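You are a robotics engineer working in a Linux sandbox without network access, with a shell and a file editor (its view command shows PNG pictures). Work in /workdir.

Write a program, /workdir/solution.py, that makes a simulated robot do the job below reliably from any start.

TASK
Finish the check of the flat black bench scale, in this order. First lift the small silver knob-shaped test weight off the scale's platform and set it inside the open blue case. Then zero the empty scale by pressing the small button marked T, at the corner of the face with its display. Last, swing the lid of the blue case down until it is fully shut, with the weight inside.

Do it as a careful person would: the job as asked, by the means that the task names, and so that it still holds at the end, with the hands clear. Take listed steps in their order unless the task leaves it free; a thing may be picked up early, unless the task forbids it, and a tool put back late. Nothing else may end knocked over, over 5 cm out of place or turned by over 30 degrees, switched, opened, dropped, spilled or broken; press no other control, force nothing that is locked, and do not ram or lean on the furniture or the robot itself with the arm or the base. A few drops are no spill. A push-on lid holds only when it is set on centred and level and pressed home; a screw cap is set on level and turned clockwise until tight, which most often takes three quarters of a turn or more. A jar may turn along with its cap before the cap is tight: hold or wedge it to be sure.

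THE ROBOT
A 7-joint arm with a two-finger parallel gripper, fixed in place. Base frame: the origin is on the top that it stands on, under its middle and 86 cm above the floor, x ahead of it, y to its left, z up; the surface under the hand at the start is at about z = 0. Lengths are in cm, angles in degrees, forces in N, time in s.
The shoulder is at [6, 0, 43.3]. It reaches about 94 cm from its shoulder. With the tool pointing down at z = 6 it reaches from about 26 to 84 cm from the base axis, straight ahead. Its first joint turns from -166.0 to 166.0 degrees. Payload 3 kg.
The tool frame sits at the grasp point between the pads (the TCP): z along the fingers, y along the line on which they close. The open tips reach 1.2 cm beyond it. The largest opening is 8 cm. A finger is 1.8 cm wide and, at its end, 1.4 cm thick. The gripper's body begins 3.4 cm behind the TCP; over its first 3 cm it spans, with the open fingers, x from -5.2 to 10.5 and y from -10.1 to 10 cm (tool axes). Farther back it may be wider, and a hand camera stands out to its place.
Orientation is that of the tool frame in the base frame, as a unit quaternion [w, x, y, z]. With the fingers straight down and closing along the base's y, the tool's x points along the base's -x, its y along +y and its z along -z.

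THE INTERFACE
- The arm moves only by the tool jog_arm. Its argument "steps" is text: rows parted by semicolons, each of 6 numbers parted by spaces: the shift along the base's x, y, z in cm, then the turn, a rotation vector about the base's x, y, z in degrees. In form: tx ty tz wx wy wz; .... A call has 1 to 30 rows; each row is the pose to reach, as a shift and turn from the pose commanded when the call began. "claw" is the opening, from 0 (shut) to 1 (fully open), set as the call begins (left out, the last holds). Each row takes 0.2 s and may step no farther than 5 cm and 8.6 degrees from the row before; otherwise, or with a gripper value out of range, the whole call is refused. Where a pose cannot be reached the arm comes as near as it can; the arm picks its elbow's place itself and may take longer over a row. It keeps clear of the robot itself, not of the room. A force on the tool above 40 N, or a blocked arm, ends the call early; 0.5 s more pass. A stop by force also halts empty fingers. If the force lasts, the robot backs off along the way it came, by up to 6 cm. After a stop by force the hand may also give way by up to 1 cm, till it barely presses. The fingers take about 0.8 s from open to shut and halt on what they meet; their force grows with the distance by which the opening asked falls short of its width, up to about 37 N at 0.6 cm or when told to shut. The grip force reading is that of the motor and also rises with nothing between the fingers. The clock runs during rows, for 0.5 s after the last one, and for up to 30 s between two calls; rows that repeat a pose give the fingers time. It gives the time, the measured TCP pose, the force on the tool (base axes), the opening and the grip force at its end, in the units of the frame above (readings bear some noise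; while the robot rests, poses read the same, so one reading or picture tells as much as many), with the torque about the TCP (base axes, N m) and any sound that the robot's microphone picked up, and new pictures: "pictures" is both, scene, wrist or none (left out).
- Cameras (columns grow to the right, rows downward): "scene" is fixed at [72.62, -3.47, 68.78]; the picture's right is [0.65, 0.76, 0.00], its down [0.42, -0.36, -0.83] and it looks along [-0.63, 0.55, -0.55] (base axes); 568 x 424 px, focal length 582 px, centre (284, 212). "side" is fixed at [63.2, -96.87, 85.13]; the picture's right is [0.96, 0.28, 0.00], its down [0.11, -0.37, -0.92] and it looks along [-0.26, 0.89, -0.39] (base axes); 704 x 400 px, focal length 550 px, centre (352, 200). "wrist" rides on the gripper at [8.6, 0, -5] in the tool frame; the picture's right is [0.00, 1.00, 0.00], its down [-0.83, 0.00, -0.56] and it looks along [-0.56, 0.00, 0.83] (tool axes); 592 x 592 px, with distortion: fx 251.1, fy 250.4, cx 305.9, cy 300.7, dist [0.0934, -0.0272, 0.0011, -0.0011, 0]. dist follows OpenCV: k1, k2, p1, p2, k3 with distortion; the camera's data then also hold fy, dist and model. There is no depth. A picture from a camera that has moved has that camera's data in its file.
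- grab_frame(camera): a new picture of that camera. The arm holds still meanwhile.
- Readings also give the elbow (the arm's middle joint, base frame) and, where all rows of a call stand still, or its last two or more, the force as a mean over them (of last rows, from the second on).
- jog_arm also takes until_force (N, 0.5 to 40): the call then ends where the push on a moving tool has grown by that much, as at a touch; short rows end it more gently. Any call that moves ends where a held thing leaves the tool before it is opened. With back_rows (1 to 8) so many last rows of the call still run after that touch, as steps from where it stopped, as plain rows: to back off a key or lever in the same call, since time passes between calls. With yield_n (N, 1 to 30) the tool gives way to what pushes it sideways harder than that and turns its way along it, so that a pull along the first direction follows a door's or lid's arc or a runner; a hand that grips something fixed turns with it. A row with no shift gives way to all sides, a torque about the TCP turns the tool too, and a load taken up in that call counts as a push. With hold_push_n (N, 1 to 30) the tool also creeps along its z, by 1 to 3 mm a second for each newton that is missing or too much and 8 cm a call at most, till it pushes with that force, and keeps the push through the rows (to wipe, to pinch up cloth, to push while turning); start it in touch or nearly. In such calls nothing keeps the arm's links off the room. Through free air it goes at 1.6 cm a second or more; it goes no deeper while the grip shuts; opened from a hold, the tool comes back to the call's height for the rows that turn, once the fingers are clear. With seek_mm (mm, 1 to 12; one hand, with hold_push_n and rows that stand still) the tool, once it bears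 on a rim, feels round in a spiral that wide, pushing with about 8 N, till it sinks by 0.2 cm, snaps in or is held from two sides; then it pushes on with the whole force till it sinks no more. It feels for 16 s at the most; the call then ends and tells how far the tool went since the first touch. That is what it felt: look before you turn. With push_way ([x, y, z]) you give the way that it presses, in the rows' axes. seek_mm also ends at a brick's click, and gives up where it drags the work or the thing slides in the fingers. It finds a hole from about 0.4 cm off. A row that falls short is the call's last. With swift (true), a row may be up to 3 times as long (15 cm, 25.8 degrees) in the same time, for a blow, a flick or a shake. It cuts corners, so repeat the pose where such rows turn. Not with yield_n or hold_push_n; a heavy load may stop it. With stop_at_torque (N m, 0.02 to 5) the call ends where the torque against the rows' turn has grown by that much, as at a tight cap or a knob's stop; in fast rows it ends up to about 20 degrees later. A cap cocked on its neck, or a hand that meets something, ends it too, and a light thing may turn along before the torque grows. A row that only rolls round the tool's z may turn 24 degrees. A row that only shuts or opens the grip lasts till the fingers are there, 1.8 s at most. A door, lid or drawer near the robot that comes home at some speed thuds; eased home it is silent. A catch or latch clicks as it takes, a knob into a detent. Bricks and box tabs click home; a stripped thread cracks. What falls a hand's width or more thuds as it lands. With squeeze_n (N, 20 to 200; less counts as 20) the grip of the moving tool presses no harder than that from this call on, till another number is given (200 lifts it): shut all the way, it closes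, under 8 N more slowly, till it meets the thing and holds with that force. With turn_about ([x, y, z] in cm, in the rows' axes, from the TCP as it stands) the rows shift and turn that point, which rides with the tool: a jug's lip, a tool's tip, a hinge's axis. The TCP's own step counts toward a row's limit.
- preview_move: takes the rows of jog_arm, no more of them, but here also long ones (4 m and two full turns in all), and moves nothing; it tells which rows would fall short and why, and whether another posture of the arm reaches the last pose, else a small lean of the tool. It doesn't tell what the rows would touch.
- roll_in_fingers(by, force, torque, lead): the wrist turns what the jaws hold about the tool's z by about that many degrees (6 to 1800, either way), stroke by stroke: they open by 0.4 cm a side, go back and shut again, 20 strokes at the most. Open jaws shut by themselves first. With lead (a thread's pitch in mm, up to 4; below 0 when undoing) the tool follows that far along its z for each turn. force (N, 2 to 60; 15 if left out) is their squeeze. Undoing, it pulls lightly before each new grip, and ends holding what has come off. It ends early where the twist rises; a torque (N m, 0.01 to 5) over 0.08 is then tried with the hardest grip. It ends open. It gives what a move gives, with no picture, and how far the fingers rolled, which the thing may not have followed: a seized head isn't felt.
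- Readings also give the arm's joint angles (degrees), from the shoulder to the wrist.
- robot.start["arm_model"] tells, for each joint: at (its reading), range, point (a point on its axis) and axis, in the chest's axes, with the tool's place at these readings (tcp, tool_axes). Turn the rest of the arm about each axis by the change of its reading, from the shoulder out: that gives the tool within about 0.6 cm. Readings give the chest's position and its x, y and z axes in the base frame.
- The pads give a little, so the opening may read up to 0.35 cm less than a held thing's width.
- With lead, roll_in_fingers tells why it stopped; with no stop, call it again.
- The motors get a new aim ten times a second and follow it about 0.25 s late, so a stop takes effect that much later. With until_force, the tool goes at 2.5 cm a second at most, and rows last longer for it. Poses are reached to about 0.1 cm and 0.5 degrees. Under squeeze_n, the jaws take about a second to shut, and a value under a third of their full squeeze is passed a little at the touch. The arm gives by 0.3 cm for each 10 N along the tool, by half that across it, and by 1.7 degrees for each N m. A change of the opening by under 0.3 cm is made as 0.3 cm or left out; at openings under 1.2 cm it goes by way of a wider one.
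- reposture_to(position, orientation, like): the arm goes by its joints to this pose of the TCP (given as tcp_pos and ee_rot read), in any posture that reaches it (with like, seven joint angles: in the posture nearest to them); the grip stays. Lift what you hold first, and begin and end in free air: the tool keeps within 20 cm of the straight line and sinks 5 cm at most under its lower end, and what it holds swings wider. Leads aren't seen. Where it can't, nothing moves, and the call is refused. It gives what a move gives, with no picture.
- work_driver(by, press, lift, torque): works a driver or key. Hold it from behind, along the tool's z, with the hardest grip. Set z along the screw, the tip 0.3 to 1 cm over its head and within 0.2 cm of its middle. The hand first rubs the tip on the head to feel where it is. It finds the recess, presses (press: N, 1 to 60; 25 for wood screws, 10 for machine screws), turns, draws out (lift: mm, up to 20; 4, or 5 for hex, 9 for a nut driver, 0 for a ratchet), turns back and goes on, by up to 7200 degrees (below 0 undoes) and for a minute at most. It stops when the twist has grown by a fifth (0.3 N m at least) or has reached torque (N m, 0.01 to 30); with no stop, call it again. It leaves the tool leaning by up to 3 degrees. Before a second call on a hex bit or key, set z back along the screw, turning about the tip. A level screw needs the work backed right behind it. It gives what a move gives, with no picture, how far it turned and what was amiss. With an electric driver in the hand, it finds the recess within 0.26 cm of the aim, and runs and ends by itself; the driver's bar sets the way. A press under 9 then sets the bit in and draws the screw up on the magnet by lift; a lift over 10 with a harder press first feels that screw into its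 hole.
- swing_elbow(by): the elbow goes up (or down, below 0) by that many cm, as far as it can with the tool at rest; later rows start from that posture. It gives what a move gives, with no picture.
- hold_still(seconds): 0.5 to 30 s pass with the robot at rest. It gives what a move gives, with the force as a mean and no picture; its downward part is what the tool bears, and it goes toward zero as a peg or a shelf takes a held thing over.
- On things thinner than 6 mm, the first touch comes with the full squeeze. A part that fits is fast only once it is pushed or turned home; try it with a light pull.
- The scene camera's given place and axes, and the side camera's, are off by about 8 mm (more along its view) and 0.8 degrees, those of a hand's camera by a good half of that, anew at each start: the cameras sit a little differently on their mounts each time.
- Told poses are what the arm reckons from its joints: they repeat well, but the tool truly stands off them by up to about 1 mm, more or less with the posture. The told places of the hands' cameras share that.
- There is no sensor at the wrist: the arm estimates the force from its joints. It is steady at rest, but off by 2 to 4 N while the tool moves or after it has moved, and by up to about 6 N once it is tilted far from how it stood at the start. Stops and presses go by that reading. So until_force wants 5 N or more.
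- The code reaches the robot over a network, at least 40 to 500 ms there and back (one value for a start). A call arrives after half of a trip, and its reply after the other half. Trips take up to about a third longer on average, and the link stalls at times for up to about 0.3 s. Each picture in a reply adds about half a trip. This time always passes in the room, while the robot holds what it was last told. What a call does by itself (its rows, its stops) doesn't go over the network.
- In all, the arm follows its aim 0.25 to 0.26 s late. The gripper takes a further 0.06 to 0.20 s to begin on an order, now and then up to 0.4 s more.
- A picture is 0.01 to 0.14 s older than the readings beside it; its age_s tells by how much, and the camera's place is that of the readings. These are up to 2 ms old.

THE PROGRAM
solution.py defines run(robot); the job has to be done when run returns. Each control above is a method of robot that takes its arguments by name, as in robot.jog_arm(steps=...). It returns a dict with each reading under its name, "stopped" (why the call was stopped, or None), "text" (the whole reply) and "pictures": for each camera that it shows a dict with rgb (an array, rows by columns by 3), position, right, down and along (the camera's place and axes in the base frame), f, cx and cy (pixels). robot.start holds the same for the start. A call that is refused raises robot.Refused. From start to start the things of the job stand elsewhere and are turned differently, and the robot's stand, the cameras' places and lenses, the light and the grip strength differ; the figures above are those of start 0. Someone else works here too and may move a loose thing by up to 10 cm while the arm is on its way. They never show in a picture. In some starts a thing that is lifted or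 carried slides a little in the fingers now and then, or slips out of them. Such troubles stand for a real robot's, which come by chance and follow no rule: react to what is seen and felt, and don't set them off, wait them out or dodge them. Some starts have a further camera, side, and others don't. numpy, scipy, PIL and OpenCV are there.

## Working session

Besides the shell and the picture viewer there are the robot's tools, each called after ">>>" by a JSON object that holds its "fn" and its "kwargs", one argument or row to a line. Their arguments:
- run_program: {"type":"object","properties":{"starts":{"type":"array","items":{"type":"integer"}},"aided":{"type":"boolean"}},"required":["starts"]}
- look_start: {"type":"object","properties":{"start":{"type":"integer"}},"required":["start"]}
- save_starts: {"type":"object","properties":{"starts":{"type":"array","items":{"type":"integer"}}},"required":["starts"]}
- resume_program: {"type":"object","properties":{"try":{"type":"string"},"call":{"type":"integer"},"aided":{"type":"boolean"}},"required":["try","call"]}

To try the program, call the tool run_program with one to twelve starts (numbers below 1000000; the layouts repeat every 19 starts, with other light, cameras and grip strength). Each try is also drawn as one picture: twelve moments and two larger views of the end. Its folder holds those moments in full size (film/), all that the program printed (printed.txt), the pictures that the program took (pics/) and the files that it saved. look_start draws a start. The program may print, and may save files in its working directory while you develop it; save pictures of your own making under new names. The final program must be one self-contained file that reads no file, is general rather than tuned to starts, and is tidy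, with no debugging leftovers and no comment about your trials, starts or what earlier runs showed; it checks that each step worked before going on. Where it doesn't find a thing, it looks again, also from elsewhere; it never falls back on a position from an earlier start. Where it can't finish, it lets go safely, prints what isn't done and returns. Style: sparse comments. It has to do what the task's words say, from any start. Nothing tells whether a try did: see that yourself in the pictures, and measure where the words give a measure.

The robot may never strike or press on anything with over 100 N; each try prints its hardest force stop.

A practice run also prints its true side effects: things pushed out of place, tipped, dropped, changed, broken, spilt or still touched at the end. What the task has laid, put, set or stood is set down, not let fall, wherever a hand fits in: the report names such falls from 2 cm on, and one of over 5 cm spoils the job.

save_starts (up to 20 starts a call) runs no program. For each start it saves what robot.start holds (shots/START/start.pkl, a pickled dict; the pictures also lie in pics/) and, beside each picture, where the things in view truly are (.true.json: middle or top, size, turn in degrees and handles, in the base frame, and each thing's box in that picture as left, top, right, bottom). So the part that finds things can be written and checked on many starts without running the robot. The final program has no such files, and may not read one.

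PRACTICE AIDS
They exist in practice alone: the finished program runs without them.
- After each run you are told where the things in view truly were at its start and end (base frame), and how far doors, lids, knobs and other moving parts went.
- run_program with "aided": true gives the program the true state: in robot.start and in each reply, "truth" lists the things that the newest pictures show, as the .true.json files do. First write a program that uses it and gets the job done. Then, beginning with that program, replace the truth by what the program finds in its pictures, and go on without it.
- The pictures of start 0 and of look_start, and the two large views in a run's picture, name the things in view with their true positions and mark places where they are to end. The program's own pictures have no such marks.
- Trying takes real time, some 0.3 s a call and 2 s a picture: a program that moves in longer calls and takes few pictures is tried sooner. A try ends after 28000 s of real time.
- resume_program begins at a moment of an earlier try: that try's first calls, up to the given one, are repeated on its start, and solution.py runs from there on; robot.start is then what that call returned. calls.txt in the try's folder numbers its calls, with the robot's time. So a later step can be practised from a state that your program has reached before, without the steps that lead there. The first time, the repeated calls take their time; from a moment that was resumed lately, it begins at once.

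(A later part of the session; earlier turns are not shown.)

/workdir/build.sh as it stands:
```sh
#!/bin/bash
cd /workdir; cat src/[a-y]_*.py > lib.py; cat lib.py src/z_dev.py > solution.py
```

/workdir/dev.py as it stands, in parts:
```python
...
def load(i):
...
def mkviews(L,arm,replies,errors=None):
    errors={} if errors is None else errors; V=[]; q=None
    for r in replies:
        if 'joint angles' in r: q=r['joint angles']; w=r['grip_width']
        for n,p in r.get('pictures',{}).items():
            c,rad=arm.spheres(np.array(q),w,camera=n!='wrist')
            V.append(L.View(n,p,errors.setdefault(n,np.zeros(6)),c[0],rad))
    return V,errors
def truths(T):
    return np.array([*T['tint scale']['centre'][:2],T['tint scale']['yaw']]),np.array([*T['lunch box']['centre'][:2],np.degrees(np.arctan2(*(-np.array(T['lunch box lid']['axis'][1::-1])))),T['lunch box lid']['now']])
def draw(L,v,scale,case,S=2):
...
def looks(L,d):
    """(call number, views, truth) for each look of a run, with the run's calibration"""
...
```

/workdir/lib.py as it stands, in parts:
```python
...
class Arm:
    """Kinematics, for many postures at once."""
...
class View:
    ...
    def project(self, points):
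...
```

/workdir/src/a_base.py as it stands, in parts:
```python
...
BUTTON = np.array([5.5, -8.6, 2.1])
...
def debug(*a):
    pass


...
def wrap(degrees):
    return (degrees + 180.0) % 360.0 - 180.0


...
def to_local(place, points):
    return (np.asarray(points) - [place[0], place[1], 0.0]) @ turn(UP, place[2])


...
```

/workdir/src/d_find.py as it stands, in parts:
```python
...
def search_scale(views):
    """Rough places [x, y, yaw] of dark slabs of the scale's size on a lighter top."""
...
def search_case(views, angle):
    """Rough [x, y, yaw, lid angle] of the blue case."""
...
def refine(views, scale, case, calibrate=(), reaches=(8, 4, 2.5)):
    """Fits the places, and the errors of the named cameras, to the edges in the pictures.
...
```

View /workdir/start0/pics/000_scene.png

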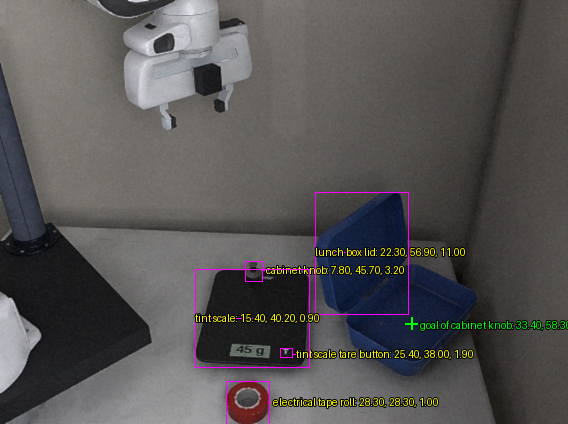

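```bash
cd /workdir && ls runs && ls runs/006_start7 runs/006_start7/pics | head -80 && cat runs/006_start7/debug.txt | cut -c1-230 && cat t_w.py t_draw.py
```

```text
002_start2
003_start2
004_start1
004_start12
004_start7
005_start13
005_start2
006_start0
006_start1
006_start10
006_start11
006_start12
006_start3
006_start4
006_start5
006_start6
006_start7
006_start8
006_start9
007_start14
007_start15
007_start16
007_start17
007_start18
007_start19
007_start21
007_start23
007_start25
007_start28
runs/006_start7:
calls.txt
debug.txt
film
film.png
log.pkl
pics
printed.txt
solution.py

runs/006_start7/pics:
000_scene.json
000_scene.png
000_side.json
000_side.png
000_wrist.json
000_wrist.png
006_scene.json
006_scene.png
006_wrist.json
006_wrist.png
008_scene.json
008_scene.png
008_wrist.json
008_wrist.png
010_scene.json
010_scene.png
010_wrist.json
010_wrist.png
011_side.json
011_side.png
014_scene.json
014_scene.png
014_wrist.json
014_wrist.png
020_scene.json
020_scene.png
020_wrist.json
020_wrist.png
023_scene.json
023_scene.png
023_wrist.json
023_wrist.png
029_scene.json
029_scene.png
029_wrist.json
029_wrist.png
031_scene.json
031_scene.png
031_wrist.json
031_wrist.png
038_scene.json
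038_scene.png
038_wrist.json
038_wrist.png
045_scene.json
045_scene.png
045_wrist.json
045_wrist.png
047_scene.json
047_scene.png
047_wrist.json
047_wrist.png
048_side.json
048_side.png
054_scene.json
054_scene.png
054_wrist.json
054_wrist.png
061_scene.json
061_scene.png
061_wrist.json
061_wrist.png
      TRUE cabinet knob ([28.0, 20.7, 3.2], None, 0, 35.0)
      TRUE lunch box ([57.7, 23.1, 0.4], None, None, -97.0)
      TRUE lunch box lid ([64.8, 22.2, 4.5], 105.0, None, None)
      TRUE tint scale ([34.3, 12.5, 0.9], None, 0, 0.0)
identify [35.09 11.63  0.42] [ 58.72  23.08 262.93 104.74] {'scale': 0.67, 'case': 0.83} {'scene': [0.12, -0.14, -1.66, -0.64, 0.05, 0.12], 'wrist': [2.84, -1.86, 4.29, 3.36, 2.61, -0.75], 'side': [0.05, 1.12, -0.18, -0.01, 0.1, 1
  #1 reposture_to 10.90 1 [27.06, 23.95, 32.87] 8.01 F [-1.4, 1.3, 0.7] [ 21 -36  30 165  26  52  41] 
      TRUE electrical tape roll ([35.0, -5.0, 1.0], None, 0, 180.0)
  #2 reposture_to 12.40 1 [35.78, 20.17, 30.04] 8.01 F [-2.6, -0.2, 0.7] [ 20 -20  14 160  12  42  50] 
  #3 reposture_to 13.70 1 [44.59, 16.21, 26.94] 8.01 F [-0.7, 0.9, 0.6] [ 22  -5   1 152   0  33  60] 
  #4 jog_arm 14.70 1 claw=1.0 [44.45, 16.2, 27.06] 8.01 F [-0.3, 0.6, 0.1] [ 22  -6   1 153   0  33  60] 
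  #5 jog_arm 15.80 2 pictures=both [44.45, 16.2, 27.06] 8.01 F [-0.4, 0.5, 0.0] [ 22  -6   1 153   0  33  60] 
  #6 jog_arm 18.60 9 claw=1.0 [44.55, 16.21, 27.02] 8.01 F [-0.7, -0.2, -0.1] [ 25  -5  -2 153   0  33   0] 
  #7 jog_arm 19.70 2 pictures=both [44.56, 16.2, 27.02] 8.01 F [-0.7, -0.3, -0.3] [ 25  -5  -2 153   0  33   0] 
  #8 jog_arm 22.50 9 claw=1.0 [44.54, 16.18, 26.98] 8.01 F [0.0, -0.2, 0.3] [ 28  -5  -5 152   0  33 -60] 
  #9 jog_arm 23.70 2 pictures=both [44.54, 16.18, 26.98] 8.01 F [0.1, -0.2, 0.4] [ 28  -5  -5 152  -1  33 -60] 
  #10 grab_frame None 1 None None F None [] 
identify [34.37 12.14  0.16] [ 57.72  23.17 262.77 105.02] {'scale': 0.71, 'case': 0.84} {'scene': [-0.18, -0.21, -0.65, -0.74, 0.22, -0.16], 'wrist': [0.29, 0.24, 0.81, -0.46, 0.17, 0.01], 'side': [-0.05, 0.49, -0.16, 0.29, 0.41,
edges [(array([1.  , 0.01, 0.  ]), np.float64(70.05050124491947), True), (array([-0.01,  1.  ,  0.  ]), np.float64(36.707442189890514), True), (array([ 0.01, -1.  ,  0.  ]), np.float64(15.792557810109493), False)]
weight on scale 0.84150827
weight [27.95 20.32  1.8 ] [28.06 20.81  1.8 ] 0.91
pick [28.06 20.81  4.25 30.    0.    8.  ] place (array([57.72, 23.17,  2.85, -7.23,  0.  ,  8.  ]), np.float64(1.2309919099936293)) 2.40
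route 0 0.33
  #11 jog_arm 48.20 10 claw=0.75 [28.05, 20.89, 10.31] 6.01 F [-0.4, -1.3, 0.2] [ 38  18   4 164   2   6  11] 
  #12 jog_arm 49.40 2 pictures=both [28.06, 20.87, 10.33] 6.01 F [-0.1, -1.0, 0.0] [ 38  18   5 164   2   6  11] 
locate [34.37 12.62  0.07] [ 57.69  23.08 262.86 105.06] {'scale': 0.62, 'case': 0.8}
weight on scale 0.7664892
weight [27.96 20.31  1.8 ] [28.13 20.87  1.8 ] 0.98
  #13 jog_arm 51.20 3 [28.13, 20.88, 7.15] 6.01 F [0.4, -1.2, 1.2] [ 38  26   4 161   1   0  11] 
  #14 jog_arm 53.50 8 until_force=8.0 [28.18, 20.88, 4.24] 6.01 F [-1.4, -1.2, 0.5] [ 39  33   3 158   1  -4  10] 
  #15 jog_arm 55.90 5 claw=0.0 [28.18, 20.88, 4.25] 1.17 F [-1.5, -1.1, 0.8] [ 39  33   3 158   1  -4  10] 
      TRUE cabinet knob ([28.0, 20.7, 3.2], None, 0, 30.0)
width 1.17
  #16 jog_arm 57.40 4 [28.09, 20.81, 7.73] 1.17 F [-0.1, -0.2, -0.1] [ 38  25   4 162   1   1  11] 
      TRUE cabinet knob ([27.9, 20.6, 6.6], None, 0, 29.0)
  #17 jog_arm 58.50 2 pictures=both [28.09, 20.81, 7.72] 1.17 F [-0.1, -0.4, -0.1] [ 38  25   4 162   1   1  11] 
locate [34.36 12.16  0.27] [ 57.72  23.13 262.7  104.95] {'scale': 0.89, 'case': 0.76}
route 0 0.41
carry 2 0.41 0.41
  #18 jog_arm 64.20 20 [57.67, 23.18, 7.78] 1.17 F [-1.4, 0.2, -0.5] [ 26  42  -2 114  12  31  21] 
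      TRUE cabinet knob ([57.4, 23.1, 6.6], None, 1, -8.0)
  #19 jog_arm 65.30 2 pictures=both [57.74, 23.2, 7.79] 1.17 F [-1.2, 0.1, -0.5] [ 26  42  -2 114  12  32  21] 
      TRUE cabinet knob ([57.5, 23.2, 6.6], None, 0, -8.0)
locate [34.36 12.15  0.38] [ 57.84  23.21 262.69 104.52] {'scale': 0.92, 'case': 0.75}
width 1.17
  #20 jog_arm 68.40 10 until_force=8.0 [57.72, 23.11, 4.03] 1.17 F [-0.4, 0.0, 2.0] [ 26  48  -2 111  12  28  21] 
      TRUE cabinet knob ([57.5, 23.0, 2.9], None, 0, -8.0)
  #21 jog_arm 70.80 9 until_force=6.0 [57.77, 23.14, 2.89] 1.17 F [-0.3, 0.1, 1.8] [ 26  49  -2 110  12  28  21] stopped in row 8: the force on the tool changed by as much as was asked; the commanded pos stopped in row 8: the forc
      TRUE cabinet knob ([57.5, 23.1, 1.8], None, 0, -8.0)
set down True 0.04
  #22 jog_arm 73.00 5 claw=0.45 [57.77, 23.14, 2.89] 3.56 F [-0.1, 0.2, 1.8] [ 26  49  -2 110  12  28  21] 
  #23 jog_arm 74.70 5 [57.67, 23.13, 9.85] 3.56 F [0.1, 0.5, -0.6] [ 27  39  -3 115  11  33  22] 
  #24 jog_arm 75.80 2 pictures=both [57.72, 23.09, 9.85] 3.56 F [0.0, 0.5, 0.0] [ 27  39  -3 115  11  33  22] 
locate [34.35 12.15  0.39] [ 57.85  23.19 262.57 104.51] {'scale': 0.92, 'case': 0.8}
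press [39.91  3.59  3.3   0.    0.    0.  ] 0.07
route 0 0.36
  #25 jog_arm 79.30 11 claw=0.0 [39.86, 3.6, 9.37] 0.00 F [0.8, 0.2, 0.8] [  6  24   2 161   9  -5  -1] 
  #26 jog_arm 80.40 2 pictures=both [39.91, 3.62, 9.38] 0.00 F [0.8, 0.6, 0.9] [  6  24   2 161   9  -4  -1] 
locate [34.49 12.57  0.22] [ 57.72  22.91 262.84 104.52] {'scale': 0.6, 'case': 0.82}
   other scale [  3.26  22.11 -88.91] {'scale': 0.34, 'case': 0.83}
press [40.02  3.99  3.3   0.    0.    0.  ] 0.08
route 0 0.09
  #27 jog_arm 87.50 2 claw=0.0 [40.02, 3.97, 6.26] 0.00 F [-0.6, 0.4, 1.1] [  6  31   3 158   9  -9   0] 
  #28 jog_arm 89.40 6 until_force=8.0 [39.99, 3.95, 4.05] 0.00 F [-0.8, -0.3, 2.1] [  5  36   3 156   8 -12   0] 
  #29 jog_arm 91.60 7 until_force=6.0 [40.06, 4.01, 3.19] 0.00 F [-0.7, -0.7, 3.0] [  5  38   3 155   8 -13   0] stopped in row 7: the force on the tool changed by as much as was asked; the commanded pos heard: click stopped in ro
tare True -0.11 1
  #30 jog_arm 93.40 5 [39.96, 3.99, 9.23] 0.00 F [-0.9, 0.1, -0.5] [  7  24   2 161   9  -5   0] 
  #31 jog_arm 94.50 2 pictures=both [39.98, 3.98, 9.21] 0.00 F [-1.1, 0.1, -0.4] [  7  24   2 161   9  -5   0] 
locate [34.48 12.76  0.24] [ 57.69  22.89 262.84 104.68] {'scale': 0.75, 'case': 0.82}
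hook [np.float64(7.5), np.float64(0.0), np.float64(42.0), np.float64(0.0)] [ 70.73  13.69  18.11  -7.16   0.   -42.  ] 12.50
hook [np.float64(5.5), np.float64(0.0), np.float64(24.0), np.float64(0.0)] [ 68.47  15.99  17.43  -7.16   0.   -24.  ] 3.25
slide 12.50 3.25 [  0.     0.1  165.72   0.21]
route 0 0.33
  #32 jog_arm 98.20 10 claw=0.0 [53.68, 23.41, 8.82] 0.00 F [-1.0, 0.2, 0.8] [ 35  37  -7 127  13  17  24] 
  #33 jog_arm 101.50 13 until_force=8.0 [53.81, 23.43, 3.78] 0.00 F [-1.5, 1.0, 1.6] [ 32  44  -4 123  14  13  23] 
  #34 jog_arm 104.70 12 until_force=10.0 [49.19, 23.91, 3.84] 0.00 F [1.3, -0.2, -0.4] [ 34  42  -3 130  15   8  25] 
      TRUE cabinet knob ([54.4, 23.5, 1.8], None, 0, -9.0)
      TRUE lunch box ([54.7, 23.5, 0.4], None, None, -98.0)
      TRUE lunch box lid ([61.7, 22.5, 4.5], 105.0, None, None)
  #35 jog_arm 107.20 9 [50.34, 23.72, 9.77] 0.00 F [-0.1, 0.8, 0.1] [ 37  33  -7 133  13  15  26] 
  #36 jog_arm 108.30 2 pictures=both [50.36, 23.74, 9.76] 0.00 F [-0.1, 0.8, 0.1] [ 37  33  -7 133  13  15  26] 
locate [34.41 12.15 -0.06] [ 57.21  23.28 261.44 104.85] {'scale': 0.89, 'case': 0.15}
   other case [ 54.73  23.64 261.89 104.46] {'scale': 0.0, 'case': 0.69}
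   other case [57.04 23.58  4.83  0.66] {'scale': 0.0, 'case': 0.11}
   other case [ 54.74  23.64 261.47  65.88] {'scale': 0.0, 'case': 0.37}
hook [np.float64(5.5), np.float64(0.0), np.float64(24.0), np.float64(-25.0)] [ 68.39  16.14  17.37  -8.11 -10.14 -21.75] 2.88
route 5 0.48
  #37 jog_arm 114.00 15 claw=0.0 [66.5, 15.58, 21.97] 0.00 F [-1.1, 0.6, 1.1] [ 20  27  -3 126  18   3   8] 
  #38 jog_arm 115.10 2 pictures=both [66.46, 15.62, 21.98] 0.00 F [-1.1, 0.7, 0.9] [ 20  26  -3 126  18   3   8] 
  #39 grab_frame None 1 None None F None [] 
locate [34.35 12.16  0.47] [ 54.73  23.55 262.06 104.72] {'scale': 0.95, 'case': 0.79}
hook [np.float64(5.5), np.float64(0.0), np.float64(24.0), np.float64(-25.0)] [ 68.47  16.09  17.34  -7.94 -10.14 -21.75] 3.07
route 0 0.06
  #40 jog_arm 117.00 1 claw=0.0 [66.5, 15.49, 21.87] 0.00 F [-1.2, 0.8, 0.8] [ 19  27  -2 126  18   3   7] 
  #41 jog_arm 120.30 13 until_force=7.0 [68.46, 16.1, 17.37] 0.00 F [-1.4, -0.1, 1.1] [ 17  35   0 120  18   1   6] 
  #42 jog_arm 124.70 18 [57.44, 17.66, 15.67] 0.00 F [-1.2, 0.0, 0.4] [ 33  28 -13 127  13  26  18]  heard: click
      TRUE cabinet knob ([53.9, 23.9, 1.8], None, 0, -10.0)
      TRUE lunch box ([54.1, 23.9, 0.4], None, None, -100.0)
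      TRUE lunch box lid ([61.1, 22.7, 4.5], -0.0, None, None)
  #43 jog_arm 125.80 2 [57.36, 17.63, 19.73] 0.00 F [-1.7, 0.0, -1.4] [ 34  22 -15 129  11  30  19] 
  #44 jog_arm 126.90 2 pictures=both [57.37, 17.63, 19.73] 0.00 F [-1.6, -0.1, -1.5] [ 34  22 -15 128  11  30  19] 
locate [34.36 12.15  0.4 ] [ 54.37  23.96 259.99   0.89] {'scale': 0.9, 'case': 0.6}
   other case [ 55.15  23.6   72.68 105.  ] {'scale': 0.0, 'case': 0.11}
   other case [54.26 23.98 80.13  1.18] {'scale': 0.0, 'case': 0.59}
   other case [ 53.77  26.15 259.45  51.58] {'scale': 0.0, 'case': 0.21}
shut [ 54.37  23.96 259.99   0.89] 1
press [50.92 24.57  8.7  30.    0.    0.  ] 0.02
route 0 0.18
  #45 jog_arm 130.80 6 claw=0.0 [50.92, 24.54, 12.67] 0.00 F [-0.5, 0.1, 1.2] [ 33  29  -4 133   5  19  -5] 
  #46 jog_arm 132.90 7 until_force=8.0 [50.99, 24.58, 10.24] 0.00 F [0.1, 0.5, 1.0] [ 33  32  -3 132   6  16  -5] 
  #47 jog_arm 135.60 11 until_force=6.0 [50.97, 24.58, 8.77] 0.00 F [-0.7, 1.0, 1.9] [ 32  35  -3 130   6  15  -5] stopped in row 10: the force on the tool changed by as much as was asked; the commanded po stopped in row 10: the f
lid press True 0.07 1
  #48 jog_arm 137.10 4 [50.82, 24.53, 14.66] 0.00 F [-0.6, -0.5, -0.9] [ 33  25  -4 134   4  20  -4] 
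route 0 0.24
  #49 jog_arm 139.40 7 claw=1.0 [42.44, 16.85, 27.01] 8.01 F [-0.7, 0.3, -0.7] [ 32  -8  -7 156  -2  33   1] 
  #50 jog_arm 140.50 2 pictures=both [42.35, 16.87, 27.01] 8.01 F [-0.4, 0.5, -0.7] [ 32  -8  -7 156  -2  33   1] 
locate [34.4  12.74 -0.02] [ 54.13  23.86 260.21   1.07] {'scale': 0.71, 'case': 0.69}
   other case [56.09 23.7  80.05 84.59] {'scale': 0.0, 'case': 0.21}
   other case [ 54.14  23.89 260.18   0.88] {'scale': 0.0, 'case': 0.7}
   other case [ 54.16  24.01 259.9   50.  ] {'scale': 0.0, 'case': 0.23}
cpu 44.36
from dev import *; import lib as L, sys, time
L.debug=lambda *a: print('     ',*a[1:],end=' ')
def test(name,V,T,near,reach):
    ts,tc=truths(T); k=T['cabinet knob']; t=time.time()
    ts,tc,_=L.refine(V,ts,tc)
    r=L.find_weight(V,ts,tc,np.array(near),reach)
    print(name,'err',None if r is None else (r[0]-k['centre'])[:2],'tilt',k['tilt'])
for d in sys.argv[1:]:
    K=looks(L,d); print('==',d)
    if '007' in d:
        T=K[-1][2]; k=np.array(T['cabinet knob']['centre'])
        test('one look',K[-4][1],T,k+[2,1,0],10)
        test('survey',sum([V for _,V,_ in K[-3:]],[]),T,k+[2,1,0],30)
    else:
        T=K[3][2]; test('survey',sum([V for _,V,_ in K[1:4]],[]),T,T['tint scale']['centre'],14)
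        T=K[4][2]; test('hover',K[4][1],T,T['cabinet knob']['centre'],3)
        T=K[7][2]; test('placed',K[7][1],T,T['cabinet knob']['centre'],3)
from dev import *; import lib as L, sys
ims=[]
for a in sys.argv[2:]:
    d,k=a.split(':'); n,V,T=looks(L,d)[int(k)]; ts,tc=truths(T)
    for v in V[:2]:
        im=draw(L,v,ts,tc,1); ims.append(np.pad(im,((0,592-im.shape[0]),(0,592-im.shape[1]),(0,0))))
cv2.imwrite(sys.argv[1],np.hstack([np.vstack(ims[i:i+2]) for i in range(0,len(ims),2)]))
```

```bash
cd /workdir && ./build.sh && cat > t_btn.py <<'E'
from dev import *; import lib as L, sys, re
for d in sys.argv[1:]:
    K=looks(L,d); T=K[3][2]; ts,tc=truths(T)
    b=np.array(T['tint scale tare button']['centre'])
    out=[]
    for l in open(d+'/debug.txt'):
        if l.startswith(('locate','identify')):
            s=np.array(re.findall(r'\[(.*?)\]',l)[0].split(),float) if 'None' not in l[:16] else None
            if s is None: continue
            f=re.findall(r"'scale': ([\d.]+)",l)[0]
            e=L.to_local(s,b)[:2]-L.BUTTON[:2]; out.append(f'{e[0]:.1f},{e[1]:.1f}({f})')
    print(d,'btn in true frame',L.to_local(ts,b), T['tint scale'].get('size'),' '.join(out[1:]))
E
python t_btn.py runs/005_* runs/006_* runs/007_start1[5678] runs/007_start2*
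```

```text
runs/005_start13 btn in true frame [ 5.52 -8.63  1.9 ] [17.0, 22.0, 1.8] 0.0,-0.1(0.87) -0.0,-0.1(0.88) -0.0,-0.0(0.9) -0.0,-0.1(0.9) -0.0,-0.1(0.9) -0.1,-0.2(0.73) -0.1,-0.2(0.72) -0.0,-0.1(0.91) -0.0,-0.1(0.92) -0.0,-0.1(0.9) 0.0,-0.1(0.89)
runs/005_start2 btn in true frame [ 5.52 -8.63  1.9 ] [17.0, 22.0, 1.8] 0.0,-0.2(0.93) -0.1,-0.2(0.82) -0.1,-0.2(0.74) 0.0,-0.2(0.86) 0.0,-0.3(0.86) -0.0,-0.1(0.81) -0.0,-0.1(0.82) 0.0,-0.2(0.94) 0.0,-0.2(0.9) 0.1,-0.2(0.91)
runs/006_start0 btn in true frame [ 5.52 -8.63  1.9 ] [17.0, 22.0, 1.8] 0.1,-0.3(0.92) 0.1,-0.2(0.81) 0.0,-0.1(0.92) 0.1,-0.3(0.76) 0.1,-0.3(0.73) -0.1,-0.1(0.8) -0.1,-0.1(0.8) 0.1,-0.2(0.88) 0.1,-0.3(0.92) 0.1,-0.3(0.92)
runs/006_start1 btn in true frame [ 5.52 -8.49  1.9 ] [17.0, 22.0, 1.8] -0.0,0.0(0.93) -0.1,0.1(0.9) -0.1,0.1(0.89) -0.0,0.0(0.89) -0.0,0.0(0.89) -0.2,-0.1(0.78) -0.2,-0.1(0.76) -0.0,0.2(0.87) -0.1,0.0(0.94) -0.0,0.1(0.85) -0.0,0.0(0.91)
runs/006_start10 btn in true frame [ 5.44 -8.56  1.9 ] [17.0, 22.0, 1.8] -0.1,0.0(0.86) -0.0,0.0(0.85) -0.1,0.2(0.92) -0.1,-0.0(0.92) -0.1,-0.0(0.92) -0.1,-0.1(0.85) -0.1,-0.1(0.85) -0.1,-0.0(0.93) -0.1,-0.0(0.92) -0.1,-0.0(0.9)
runs/006_start11 btn in true frame [ 5.52 -8.63  1.9 ] [17.0, 22.0, 1.8] 0.2,-0.2(0.93) 0.1,-0.0(0.82) 0.1,0.0(0.88) 0.1,-0.3(0.83) 0.1,-0.3(0.92) 0.1,-0.1(0.83) 0.1,-0.1(0.82) 0.1,-0.3(0.91) 0.3,-0.4(0.9) 0.1,-0.2(0.9)
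runs/006_start12 btn in true frame [ 5.52 -8.63  1.9 ] [17.0, 22.0, 1.8] 0.1,0.1(0.76) 0.0,-0.1(0.65) 0.0,-0.0(0.67) 0.0,0.0(0.92) 0.0,0.0(0.92) 0.1,-0.1(0.76) 0.1,-0.1(0.77) 0.0,-0.0(0.93) 0.1,-0.0(0.78) 0.1,-0.1(0.76)
runs/006_start3 btn in true frame [ 5.52 -8.63  1.9 ] [17.0, 22.0, 1.8] 0.1,-0.1(0.95) -0.0,-0.0(0.83) -0.0,-0.0(0.78) 0.1,-0.1(0.92) 0.1,-0.1(0.92) 0.0,-0.2(0.91) -0.0,-0.1(0.91) 0.1,-0.1(0.95) 0.1,-0.1(0.95) 0.1,-0.1(0.93)
runs/006_start4 btn in true frame [ 5.52 -8.63  1.9 ] [17.0, 22.0, 1.8] 0.1,-0.1(0.91) 0.0,-0.1(0.8) -0.0,-0.1(0.86) 0.1,-0.0(0.91) 0.1,-0.0(0.92) -0.0,-0.2(0.86) -0.0,-0.2(0.85) 0.1,-0.1(0.94) 0.1,-0.1(0.87) 0.1,-0.1(0.93)
runs/006_start5 btn in true frame [ 5.44 -8.56  1.9 ] [17.0, 22.0, 1.8] 0.1,-0.1(0.94) 0.1,-0.1(0.66) 0.0,-0.2(0.54) 0.0,-0.3(0.92) 0.0,-0.3(0.93) -0.0,-0.2(0.82) -0.0,-0.2(0.83) 0.0,-0.1(0.96) 0.0,-0.2(0.93) 0.1,-0.1(0.95)
runs/006_start6 btn in true frame [ 5.52 -8.63  1.9 ] [17.0, 22.0, 1.8] 0.0,-0.0(0.95) -0.2,-0.1(0.85) -0.2,-0.1(0.82) 0.0,-0.1(0.9) 0.0,-0.1(0.9) -0.1,-0.1(0.8) -0.1,-0.1(0.8) 0.0,-0.1(0.94) 0.1,-0.0(0.94) 0.0,-0.1(0.92)
runs/006_start7 btn in true frame [ 5.5 -8.6  1.9] [17.0, 22.0, 1.8] -0.1,0.3(0.71) -0.1,-0.1(0.62) -0.1,0.3(0.89) -0.1,0.3(0.92) -0.1,0.3(0.92) -0.2,-0.1(0.6) -0.2,-0.3(0.75) -0.1,0.4(0.89) -0.1,0.3(0.95) -0.1,0.3(0.9) -0.1,-0.2(0.71)
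runs/006_start8 btn in true frame [ 5.44 -8.56  1.9 ] [17.0, 22.0, 1.8] -0.1,-0.0(0.91) -0.2,-0.1(0.82) -0.2,-0.1(0.77) -0.1,-0.1(0.9) -0.1,-0.1(0.9) -0.3,-0.1(0.78) -0.2,-0.1(0.8) -0.1,-0.0(0.95) -0.1,-0.1(0.9) -0.1,-0.0(0.9)
runs/006_start9 btn in true frame [ 5.52 -8.63  1.9 ] [17.0, 22.0, 1.8] 0.0,-0.2(0.95) -0.1,-0.1(0.83) -0.1,-0.1(0.8) -0.0,-0.2(0.9) -0.0,-0.2(0.9) -0.2,-0.1(0.86) -0.1,-0.1(0.86) -0.1,-0.2(0.91) -0.0,-0.2(0.95) -0.0,-0.2(0.9) -0.0,-0.2(0.92)
runs/007_start15 btn in true frame [ 5.52 -8.63  1.9 ] [17.0, 22.0, 1.8] 0.2,-0.2(0.93)
runs/007_start16 btn in true frame [ 5.44 -8.56  1.9 ] [17.0, 22.0, 1.8] 0.0,-0.7(0.68)
runs/007_start17 btn in true frame [ 5.52 -8.49  1.9 ] [17.0, 22.0, 1.8] 0.1,-0.0(0.73)
runs/007_start18 btn in true frame [ 5.52 -8.63  1.9 ] [17.0, 22.0, 1.8] 0.1,-0.4(0.81)
runs/007_start21 btn in true frame [ 5.52 -8.63  1.9 ] [17.0, 22.0, 1.8] 0.1,-0.2(0.93)
runs/007_start23 btn in true frame [ 5.52 -8.63  1.9 ] [17.0, 22.0, 1.8] 0.1,-0.1(0.87)
runs/007_start25 btn in true frame [ 5.52 -8.63  1.9 ] [17.0, 22.0, 1.8] 0.1,-0.2(0.84)
runs/007_start28 btn in true frame [ 5.52 -8.63  1.9 ] [17.0, 22.0, 1.8] -0.0,-0.3(0.94)
```

```bash
cd /workdir && cat > t_ov.py <<'E'
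from dev import *; import lib as L, sys, re
# overlay of the true scale on crops: run:look ...
ims=[]
for a in sys.argv[2:]:
    d,k=a.split(':'); n,V,T=looks(L,d)[int(k)]; ts,tc=truths(T)
    for v in V[:2]:
        S=3; im=draw(L,v,ts,tc,S); c=v.project(np.array([*ts[:2],1.8]))*S
        im=np.pad(im,((400,400),(400,400),(0,0))); x,y=np.int32(c)+400
        ims.append(im[y-330:y+330,x-330:x+330])
cv2.imwrite(sys.argv[1],np.hstack([np.vstack(ims[i:i+2]) for i in range(0,len(ims),2)]))
E
python t_ov.py v/ov.png runs/006_start7:2 runs/007_start16:2 runs/007_start17:2
```

```text
(no output)
```

View /workdir/v/ov.png

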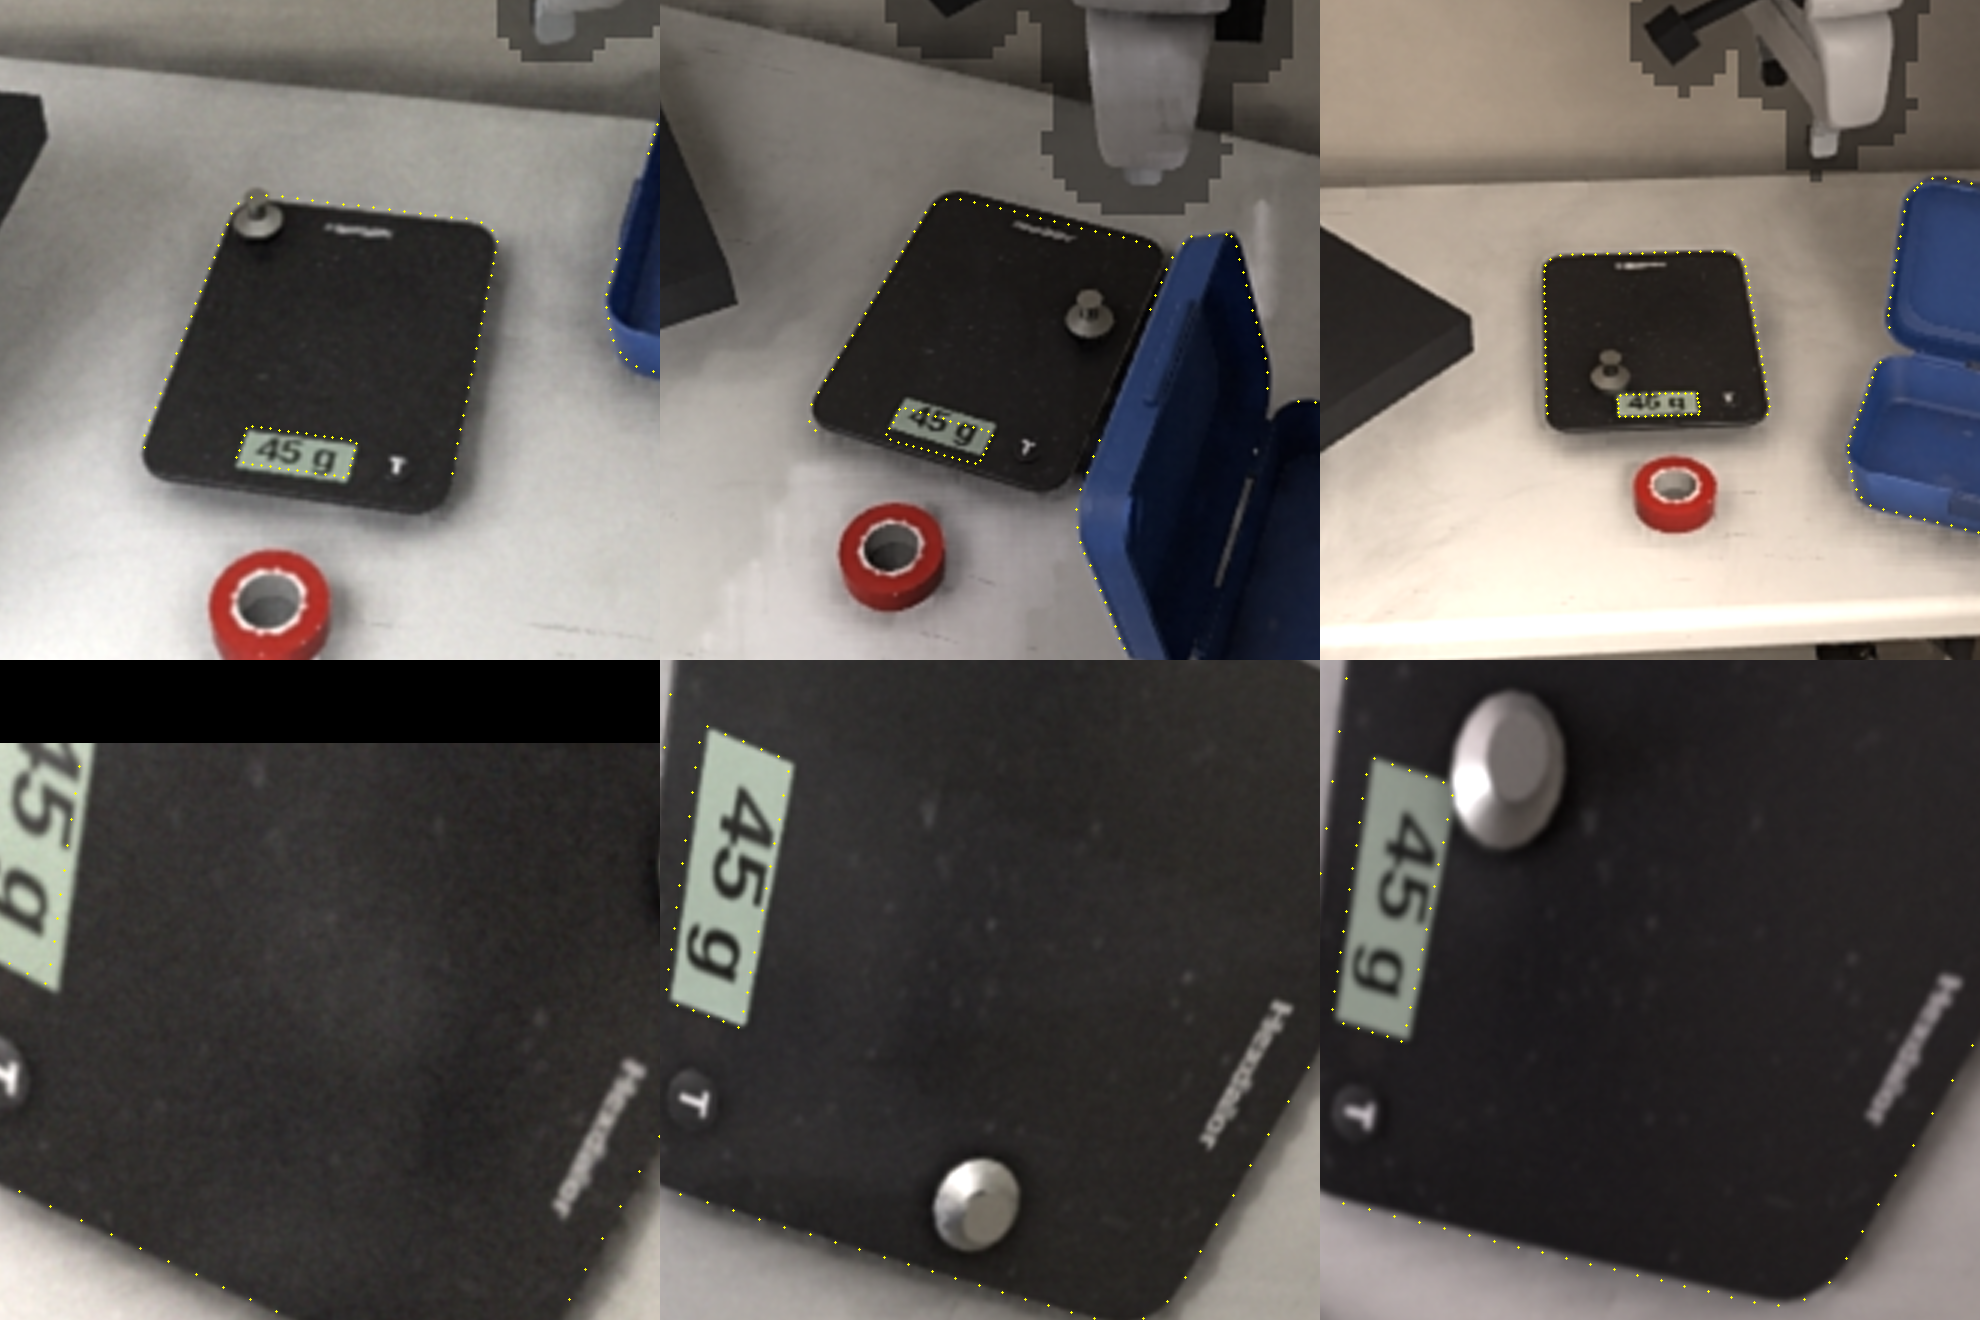

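```bash
cd /workdir && cat > t_id.py <<'E'
from dev import *; import lib as L, sys, time
def survey_views(d):
    log=pickle.load(open(d+'/log.pkl','rb')); arm=L.Arm(log[0][2]); T={}; R=[]; n=0
    for name,kw,r in log:
        for t in r.get('truth') or []:
            if t['name']=='lunch box' and 'top' in t: t['centre']=t['top']
            T[t['name']]=t
        if name!='start' and r.get('pictures'): R.append(r)
        if name=='grab_frame' or len(R)==3 and 'side' not in log[0][2]['pictures']: break
    return mkviews(L,arm,R),mkviews(L,arm,[log[0][2]]),T
def err(s,c,T):
    ts,tc=truths(T); b=np.array(T['tint scale tare button']['centre'])
    return (None if s is None else np.r_[L.to_local(s,b)[:2]-L.BUTTON[:2],L.wrap(s[2]-ts[2])].round(1).tolist(), None if c is None else np.r_[(c-tc)[:2],L.wrap(c-tc)[2:]].round(1).tolist())
if __name__=='__main__':
  for d in sys.argv[1:]:
    (V,E),(V0,E0),T=survey_views(d); print(d)
    for nm,W,EE in (('start',V0,E0),('survey',V,E)):
        t=time.time(); C=L.search_scale(W[-5:]); case=L.search_case(W[-5:],105.); t1=time.time()-t
        for R in ((8,4,2.5),(8,8,6,4,4,2.5,2.5))[nm=='start':]:
            res=[]
            for s in C or [None]:
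                for e in EE.values(): e[:]=0
                res.append(L.refine(W,s,case,EE,R))
            res.sort(key=lambda r:-sum(r[2].values()))
            print('  ',nm,len(R),len(C),*err(*res[0][:2],T),[round(r[2]['scale'],2).item() for r in res],round(res[0][2]['case'],2),f'{t1:.1f}s {time.time()-t:.1f}s')
E
(python t_id.py runs/005_* runs/006_* > v/id1.txt 2>&1 &  python t_id.py runs/007_* > v/id2.txt 2>&1; wait); cat v/id1.txt v/id2.txt
```

```text
runs/005_start13
   start 7 2 [-0.4, -0.5, 0.6] [-0.0, 0.3, 0.4, 0.7] [0.89, 0.55] 0.89 2.2s 4.5s
   survey 3 2 [-0.0, -0.2, 0.2] [-0.1, -0.1, 0.0, 0.4] [0.72, 0.48] 0.89 3.6s 14.5s
   survey 7 2 [0.0, -0.2, 0.1] [-0.1, -0.1, 0.1, 0.4] [0.91, 0.58] 0.91 3.6s 39.2s
runs/005_start2
   start 7 2 [0.3, -0.5, 0.1] [-0.5, 0.0, 0.5, -0.6] [0.95, 0.66] 0.96 2.0s 4.8s
   survey 3 2 [0.0, -0.2, 0.2] [0.0, -0.1, 0.1, -0.2] [0.94, 0.67] 0.92 4.4s 13.3s
   survey 7 2 [0.0, -0.2, 0.2] [0.0, -0.1, 0.1, -0.2] [0.94, 0.66] 0.92 4.4s 30.6s
runs/006_start0
   start 7 2 [0.3, -0.1, -0.0] [0.0, -0.4, 0.1, 0.4] [0.89, 0.6] 0.92 2.4s 6.3s
   survey 3 2 [0.1, -0.3, -0.3] [0.0, -0.1, -0.1, -0.2] [0.92, 0.65] 0.91 4.3s 10.4s
   survey 7 2 [0.1, -0.3, -0.3] [0.0, -0.1, -0.1, -0.2] [0.92, 0.64] 0.9 4.3s 26.6s
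runs/006_start1
   start 7 2 [0.0, 0.4, -0.1] [0.3, -0.4, -0.5, 0.0] [0.96, 0.6] 0.96 3.2s 10.3s
   survey 3 2 [-0.0, 0.1, -0.4] [0.2, -0.1, -0.5, 0.1] [0.94, 0.69] 0.9 4.3s 7.6s
   survey 7 2 [-0.0, 0.1, -0.4] [0.2, -0.1, -0.5, 0.1] [0.94, 0.69] 0.9 4.3s 25.0s
runs/006_start10
   start 7 2 [-0.4, -0.7, 0.3] [0.1, 0.4, 0.0, 0.3] [0.92, 0.73] 0.91 2.2s 6.2s
   survey 3 2 [-0.1, -0.1, -0.1] [0.2, -0.1, -0.0, -0.1] [0.93, 0.61] 0.91 3.9s 10.5s
   survey 7 2 [-0.1, -0.1, -0.1] [0.2, -0.1, -0.0, -0.1] [0.93, 0.69] 0.91 3.9s 21.4s
runs/006_start11
   start 7 2 [-0.1, -0.7, 0.2] [-0.1, 0.5, -0.5, 0.5] [0.95, 0.55] 0.95 2.4s 6.7s
   survey 3 2 [0.2, -0.2, 0.1] [-0.0, -0.1, -0.3, -0.1] [0.94, 0.61] 0.95 4.5s 10.8s
   survey 7 2 [0.2, -0.2, 0.1] [-0.0, -0.1, -0.4, -0.1] [0.94, 0.62] 0.95 4.5s 17.3s
runs/006_start12
   start 7 2 [0.7, -0.2, 0.1] [-0.5, -0.6, -0.3, 0.8] [0.94, 0.61] 0.96 3.3s 10.3s
   survey 3 2 [0.2, -0.1, -0.3] [0.0, -0.1, -0.4, 0.9] [0.95, 0.64] 0.93 5.0s 12.3s
   survey 7 2 [0.2, -0.2, -0.3] [0.0, -0.1, -0.4, 0.9] [0.95, 0.64] 0.92 5.0s 22.8s
runs/006_start3
   start 7 2 [0.2, 0.2, 0.2] [0.3, -0.6, 0.7, 0.0] [0.94, 0.69] 0.94 3.9s 9.7s
   survey 3 2 [0.1, -0.1, 0.1] [0.1, -0.1, 0.5, 0.1] [0.95, 0.68] 0.96 4.4s 8.3s
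   survey 7 2 [0.1, -0.1, 0.1] [0.1, -0.1, 0.5, 0.1] [0.95, 0.68] 0.97 4.4s 14.4s
runs/006_start4
   start 7 2 [0.3, -0.6, 0.1] [-0.6, 0.1, 0.3, 0.5] [0.92, 0.59] 0.93 2.7s 12.4s
   survey 3 2 [0.1, -0.1, 0.0] [-0.1, -0.1, 0.5, 0.5] [0.94, 0.64] 0.91 5.0s 8.1s
   survey 7 2 [0.1, -0.1, 0.0] [-0.1, -0.1, 0.5, 0.5] [0.92, 0.64] 0.91 5.0s 18.2s
runs/006_start5
   start 7 2 [-0.0, -0.6, -0.1] [-0.3, 0.5, -0.3, 0.6] [0.96, 0.61] 0.94 3.7s 12.4s
   survey 3 2 [0.1, -0.1, -0.2] [0.1, -0.0, -0.3, 0.4] [0.94, 0.64] 0.92 4.9s 13.3s
   survey 7 2 [0.1, -0.1, -0.2] [0.1, -0.0, -0.3, 0.4] [0.94, 0.64] 0.92 4.9s 20.7s
runs/006_start6
   start 7 2 [0.6, -0.4, 0.3] [-0.6, -0.2, 0.5, 0.0] [0.97, 0.66] 0.96 3.6s 9.2s
   survey 3 2 [0.0, -0.0, -0.0] [0.1, -0.0, 0.1, 0.1] [0.96, 0.67] 0.95 5.2s 7.2s
   survey 7 2 [0.0, -0.0, 0.0] [0.1, -0.0, 0.1, 0.0] [0.96, 0.66] 0.96 5.2s 10.8s
runs/006_start7
   start 7 2 [0.3, -0.2, 0.3] [-0.3, -0.1, 0.1, 0.3] [0.9, 0.59] 0.96 2.3s 4.3s
   survey 3 2 [-0.2, 0.0, 0.4] [0.1, -0.1, -0.1, 0.3] [0.64, 0.44] 0.89 3.9s 5.8s
   survey 7 2 [-0.1, -0.3, 0.1] [0.0, 0.1, 0.1, 0.2] [0.94, 0.62] 0.9 3.9s 9.7s
runs/006_start8
   start 7 2 [-0.3, -0.4, -0.3] [0.4, 0.2, -1.4, -5.8] [0.96, 0.63] 0.82 2.5s 4.4s
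   survey 3 2 [-0.1, -0.0, -0.0] [0.1, 0.0, -0.1, -0.3] [0.91, 0.62] 0.79 4.0s 6.0s
   survey 7 2 [-0.1, -0.0, -0.0] [0.1, 0.0, 0.1, -0.5] [0.91, 0.62] 0.8 4.0s 10.2s
runs/006_start9
   start 7 2 [0.1, -0.1, -0.1] [-0.1, -0.2, 0.0, 0.4] [0.95, 0.57] 0.92 2.3s 4.0s
   survey 3 2 [0.0, -0.2, -0.2] [-0.0, -0.1, -0.2, -0.0] [0.96, 0.63] 0.85 3.8s 5.6s
   survey 7 2 [0.0, -0.2, -0.2] [-0.0, -0.1, -0.2, -0.0] [0.96, 0.63] 0.85 3.8s 9.4s
runs/007_start14
   start 7 2 [-0.8, -1.1, -0.3] [0.2, 1.0, 0.4, -0.2] [0.93, 0.7] 0.93 2.2s 4.5s
   survey 3 2 [0.1, -0.3, 0.1] [0.1, -0.2, 0.1, -0.6] [0.85, 0.67] 0.96 3.6s 13.3s
   survey 7 2 [0.1, -0.2, -0.1] [0.0, -0.2, 0.4, -0.3] [0.94, 0.68] 0.97 3.6s 37.3s
runs/007_start15
   start 7 2 [1.1, -0.6, 0.5] [-1.1, -0.6, -0.4, 1.5] [0.92, 0.66] 0.95 2.2s 3.5s
   survey 3 2 [0.2, -0.2, -0.3] [-0.1, -0.3, -0.5, 0.2] [0.93, 0.62] 0.86 4.2s 7.6s
   survey 7 2 [0.2, -0.2, -0.4] [-0.1, -0.3, -0.7, 0.3] [0.93, 0.62] 0.89 4.2s 28.4s
runs/007_start16
   start 7 2 [-0.1, -0.2, -0.3] [0.3, -0.0, -0.3, 0.3] [0.91, 0.52] 0.96 2.4s 9.5s
   survey 3 4 [0.0, -0.7, -0.3] [0.0, -0.0, -0.4, -0.3] [0.67, 0.51, 0.44, 0.43] 0.97 4.6s 15.4s
   survey 7 4 [0.1, -0.1, -0.4] [0.2, -0.1, -0.3, 0.1] [0.92, 0.52, 0.49, 0.43] 0.97 4.6s 38.7s
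runs/007_start17
   start 7 2 [0.2, -0.6, 0.7] [-0.6, 0.3, 0.6, -0.4] [0.94, 0.72] 0.93 2.3s 5.3s
   survey 3 2 [0.0, 0.0, 0.4] [-0.0, 0.0, 0.5, 0.4] [0.96, 0.71] 0.93 4.8s 16.1s
   survey 7 2 [0.0, 0.0, 0.4] [-0.0, 0.0, 0.5, 0.4] [0.96, 0.71] 0.93 4.8s 28.4s
runs/007_start18
   start 7 2 [0.6, -0.5, 0.1] [-0.5, -0.1, -0.2, -0.1] [0.95, 0.62] 0.96 2.1s 7.5s
   survey 3 2 [0.1, -0.3, -0.1] [0.1, 0.1, -0.2, 0.1] [0.82, 0.56] 0.91 4.8s 13.4s
   survey 7 2 [0.1, -0.2, -0.1] [0.1, 0.2, -0.1, 0.1] [0.94, 0.57] 0.96 4.8s 21.8s
runs/007_start19
   start 7 2 [-0.0, 0.3, -0.1] [0.3, -0.3, 0.1, 0.5] [0.94, 0.62] 0.95 2.5s 7.2s
   survey 3 2 [0.1, -0.2, -0.0] [0.0, -0.1, 0.1, -0.2] [0.92, 0.63] 0.95 5.1s 9.5s
   survey 7 2 [0.1, -0.2, -0.1] [0.0, -0.1, 0.1, -0.2] [0.92, 0.64] 0.95 5.1s 21.2s
runs/007_start21
   start 7 2 [0.4, -0.8, 0.1] [-0.6, -0.1, -0.3, 1.2] [0.93, 0.56] 0.92 2.9s 13.7s
   survey 3 2 [0.1, -0.2, -0.0] [-0.0, -0.2, -0.1, 0.0] [0.93, 0.54] 0.84 5.1s 6.9s
   survey 7 2 [0.1, -0.2, -0.0] [-0.0, -0.2, -0.1, -0.1] [0.92, 0.6] 0.89 5.1s 16.8s
runs/007_start23
   start 7 2 [-0.6, -0.8, -0.3] [0.1, 0.8, -0.1, 0.9] [0.93, 0.66] 0.95 2.3s 5.7s
   survey 3 2 [0.1, -0.1, -0.2] [0.1, -0.1, 0.2, 0.4] [0.9, 0.61] 0.91 5.7s 12.3s
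   survey 7 2 [0.1, -0.1, -0.2] [0.1, -0.1, 0.2, 0.4] [0.9, 0.62] 0.91 5.7s 22.9s
runs/007_start25
   start 7 2 [0.2, -0.5, 0.1] [-0.3, 0.1, 0.1, 0.2] [0.92, 0.57] 0.94 2.8s 9.2s
   survey 3 2 [-0.4, -0.2, -0.2] [0.1, 0.1, 0.0, 0.3] [0.76, 0.53] 0.97 5.3s 7.2s
   survey 7 2 [0.1, -0.2, -0.0] [0.0, -0.0, -0.0, 0.0] [0.89, 0.64] 0.97 5.3s 20.5s
runs/007_start28
   start 7 2 [0.4, -0.1, -0.4] [-0.4, -0.5, -0.3, 0.7] [0.95, 0.6] 0.86 2.6s 12.6s
   survey 3 2 [-0.1, -0.3, -0.1] [-0.1, -0.0, -0.2, 0.4] [0.89, 0.63] 0.84 5.7s 8.5s
   survey 7 2 [-0.1, -0.3, -0.3] [-0.1, -0.1, -0.3, 0.6] [0.94, 0.62] 0.87 5.7s 18.9s
```

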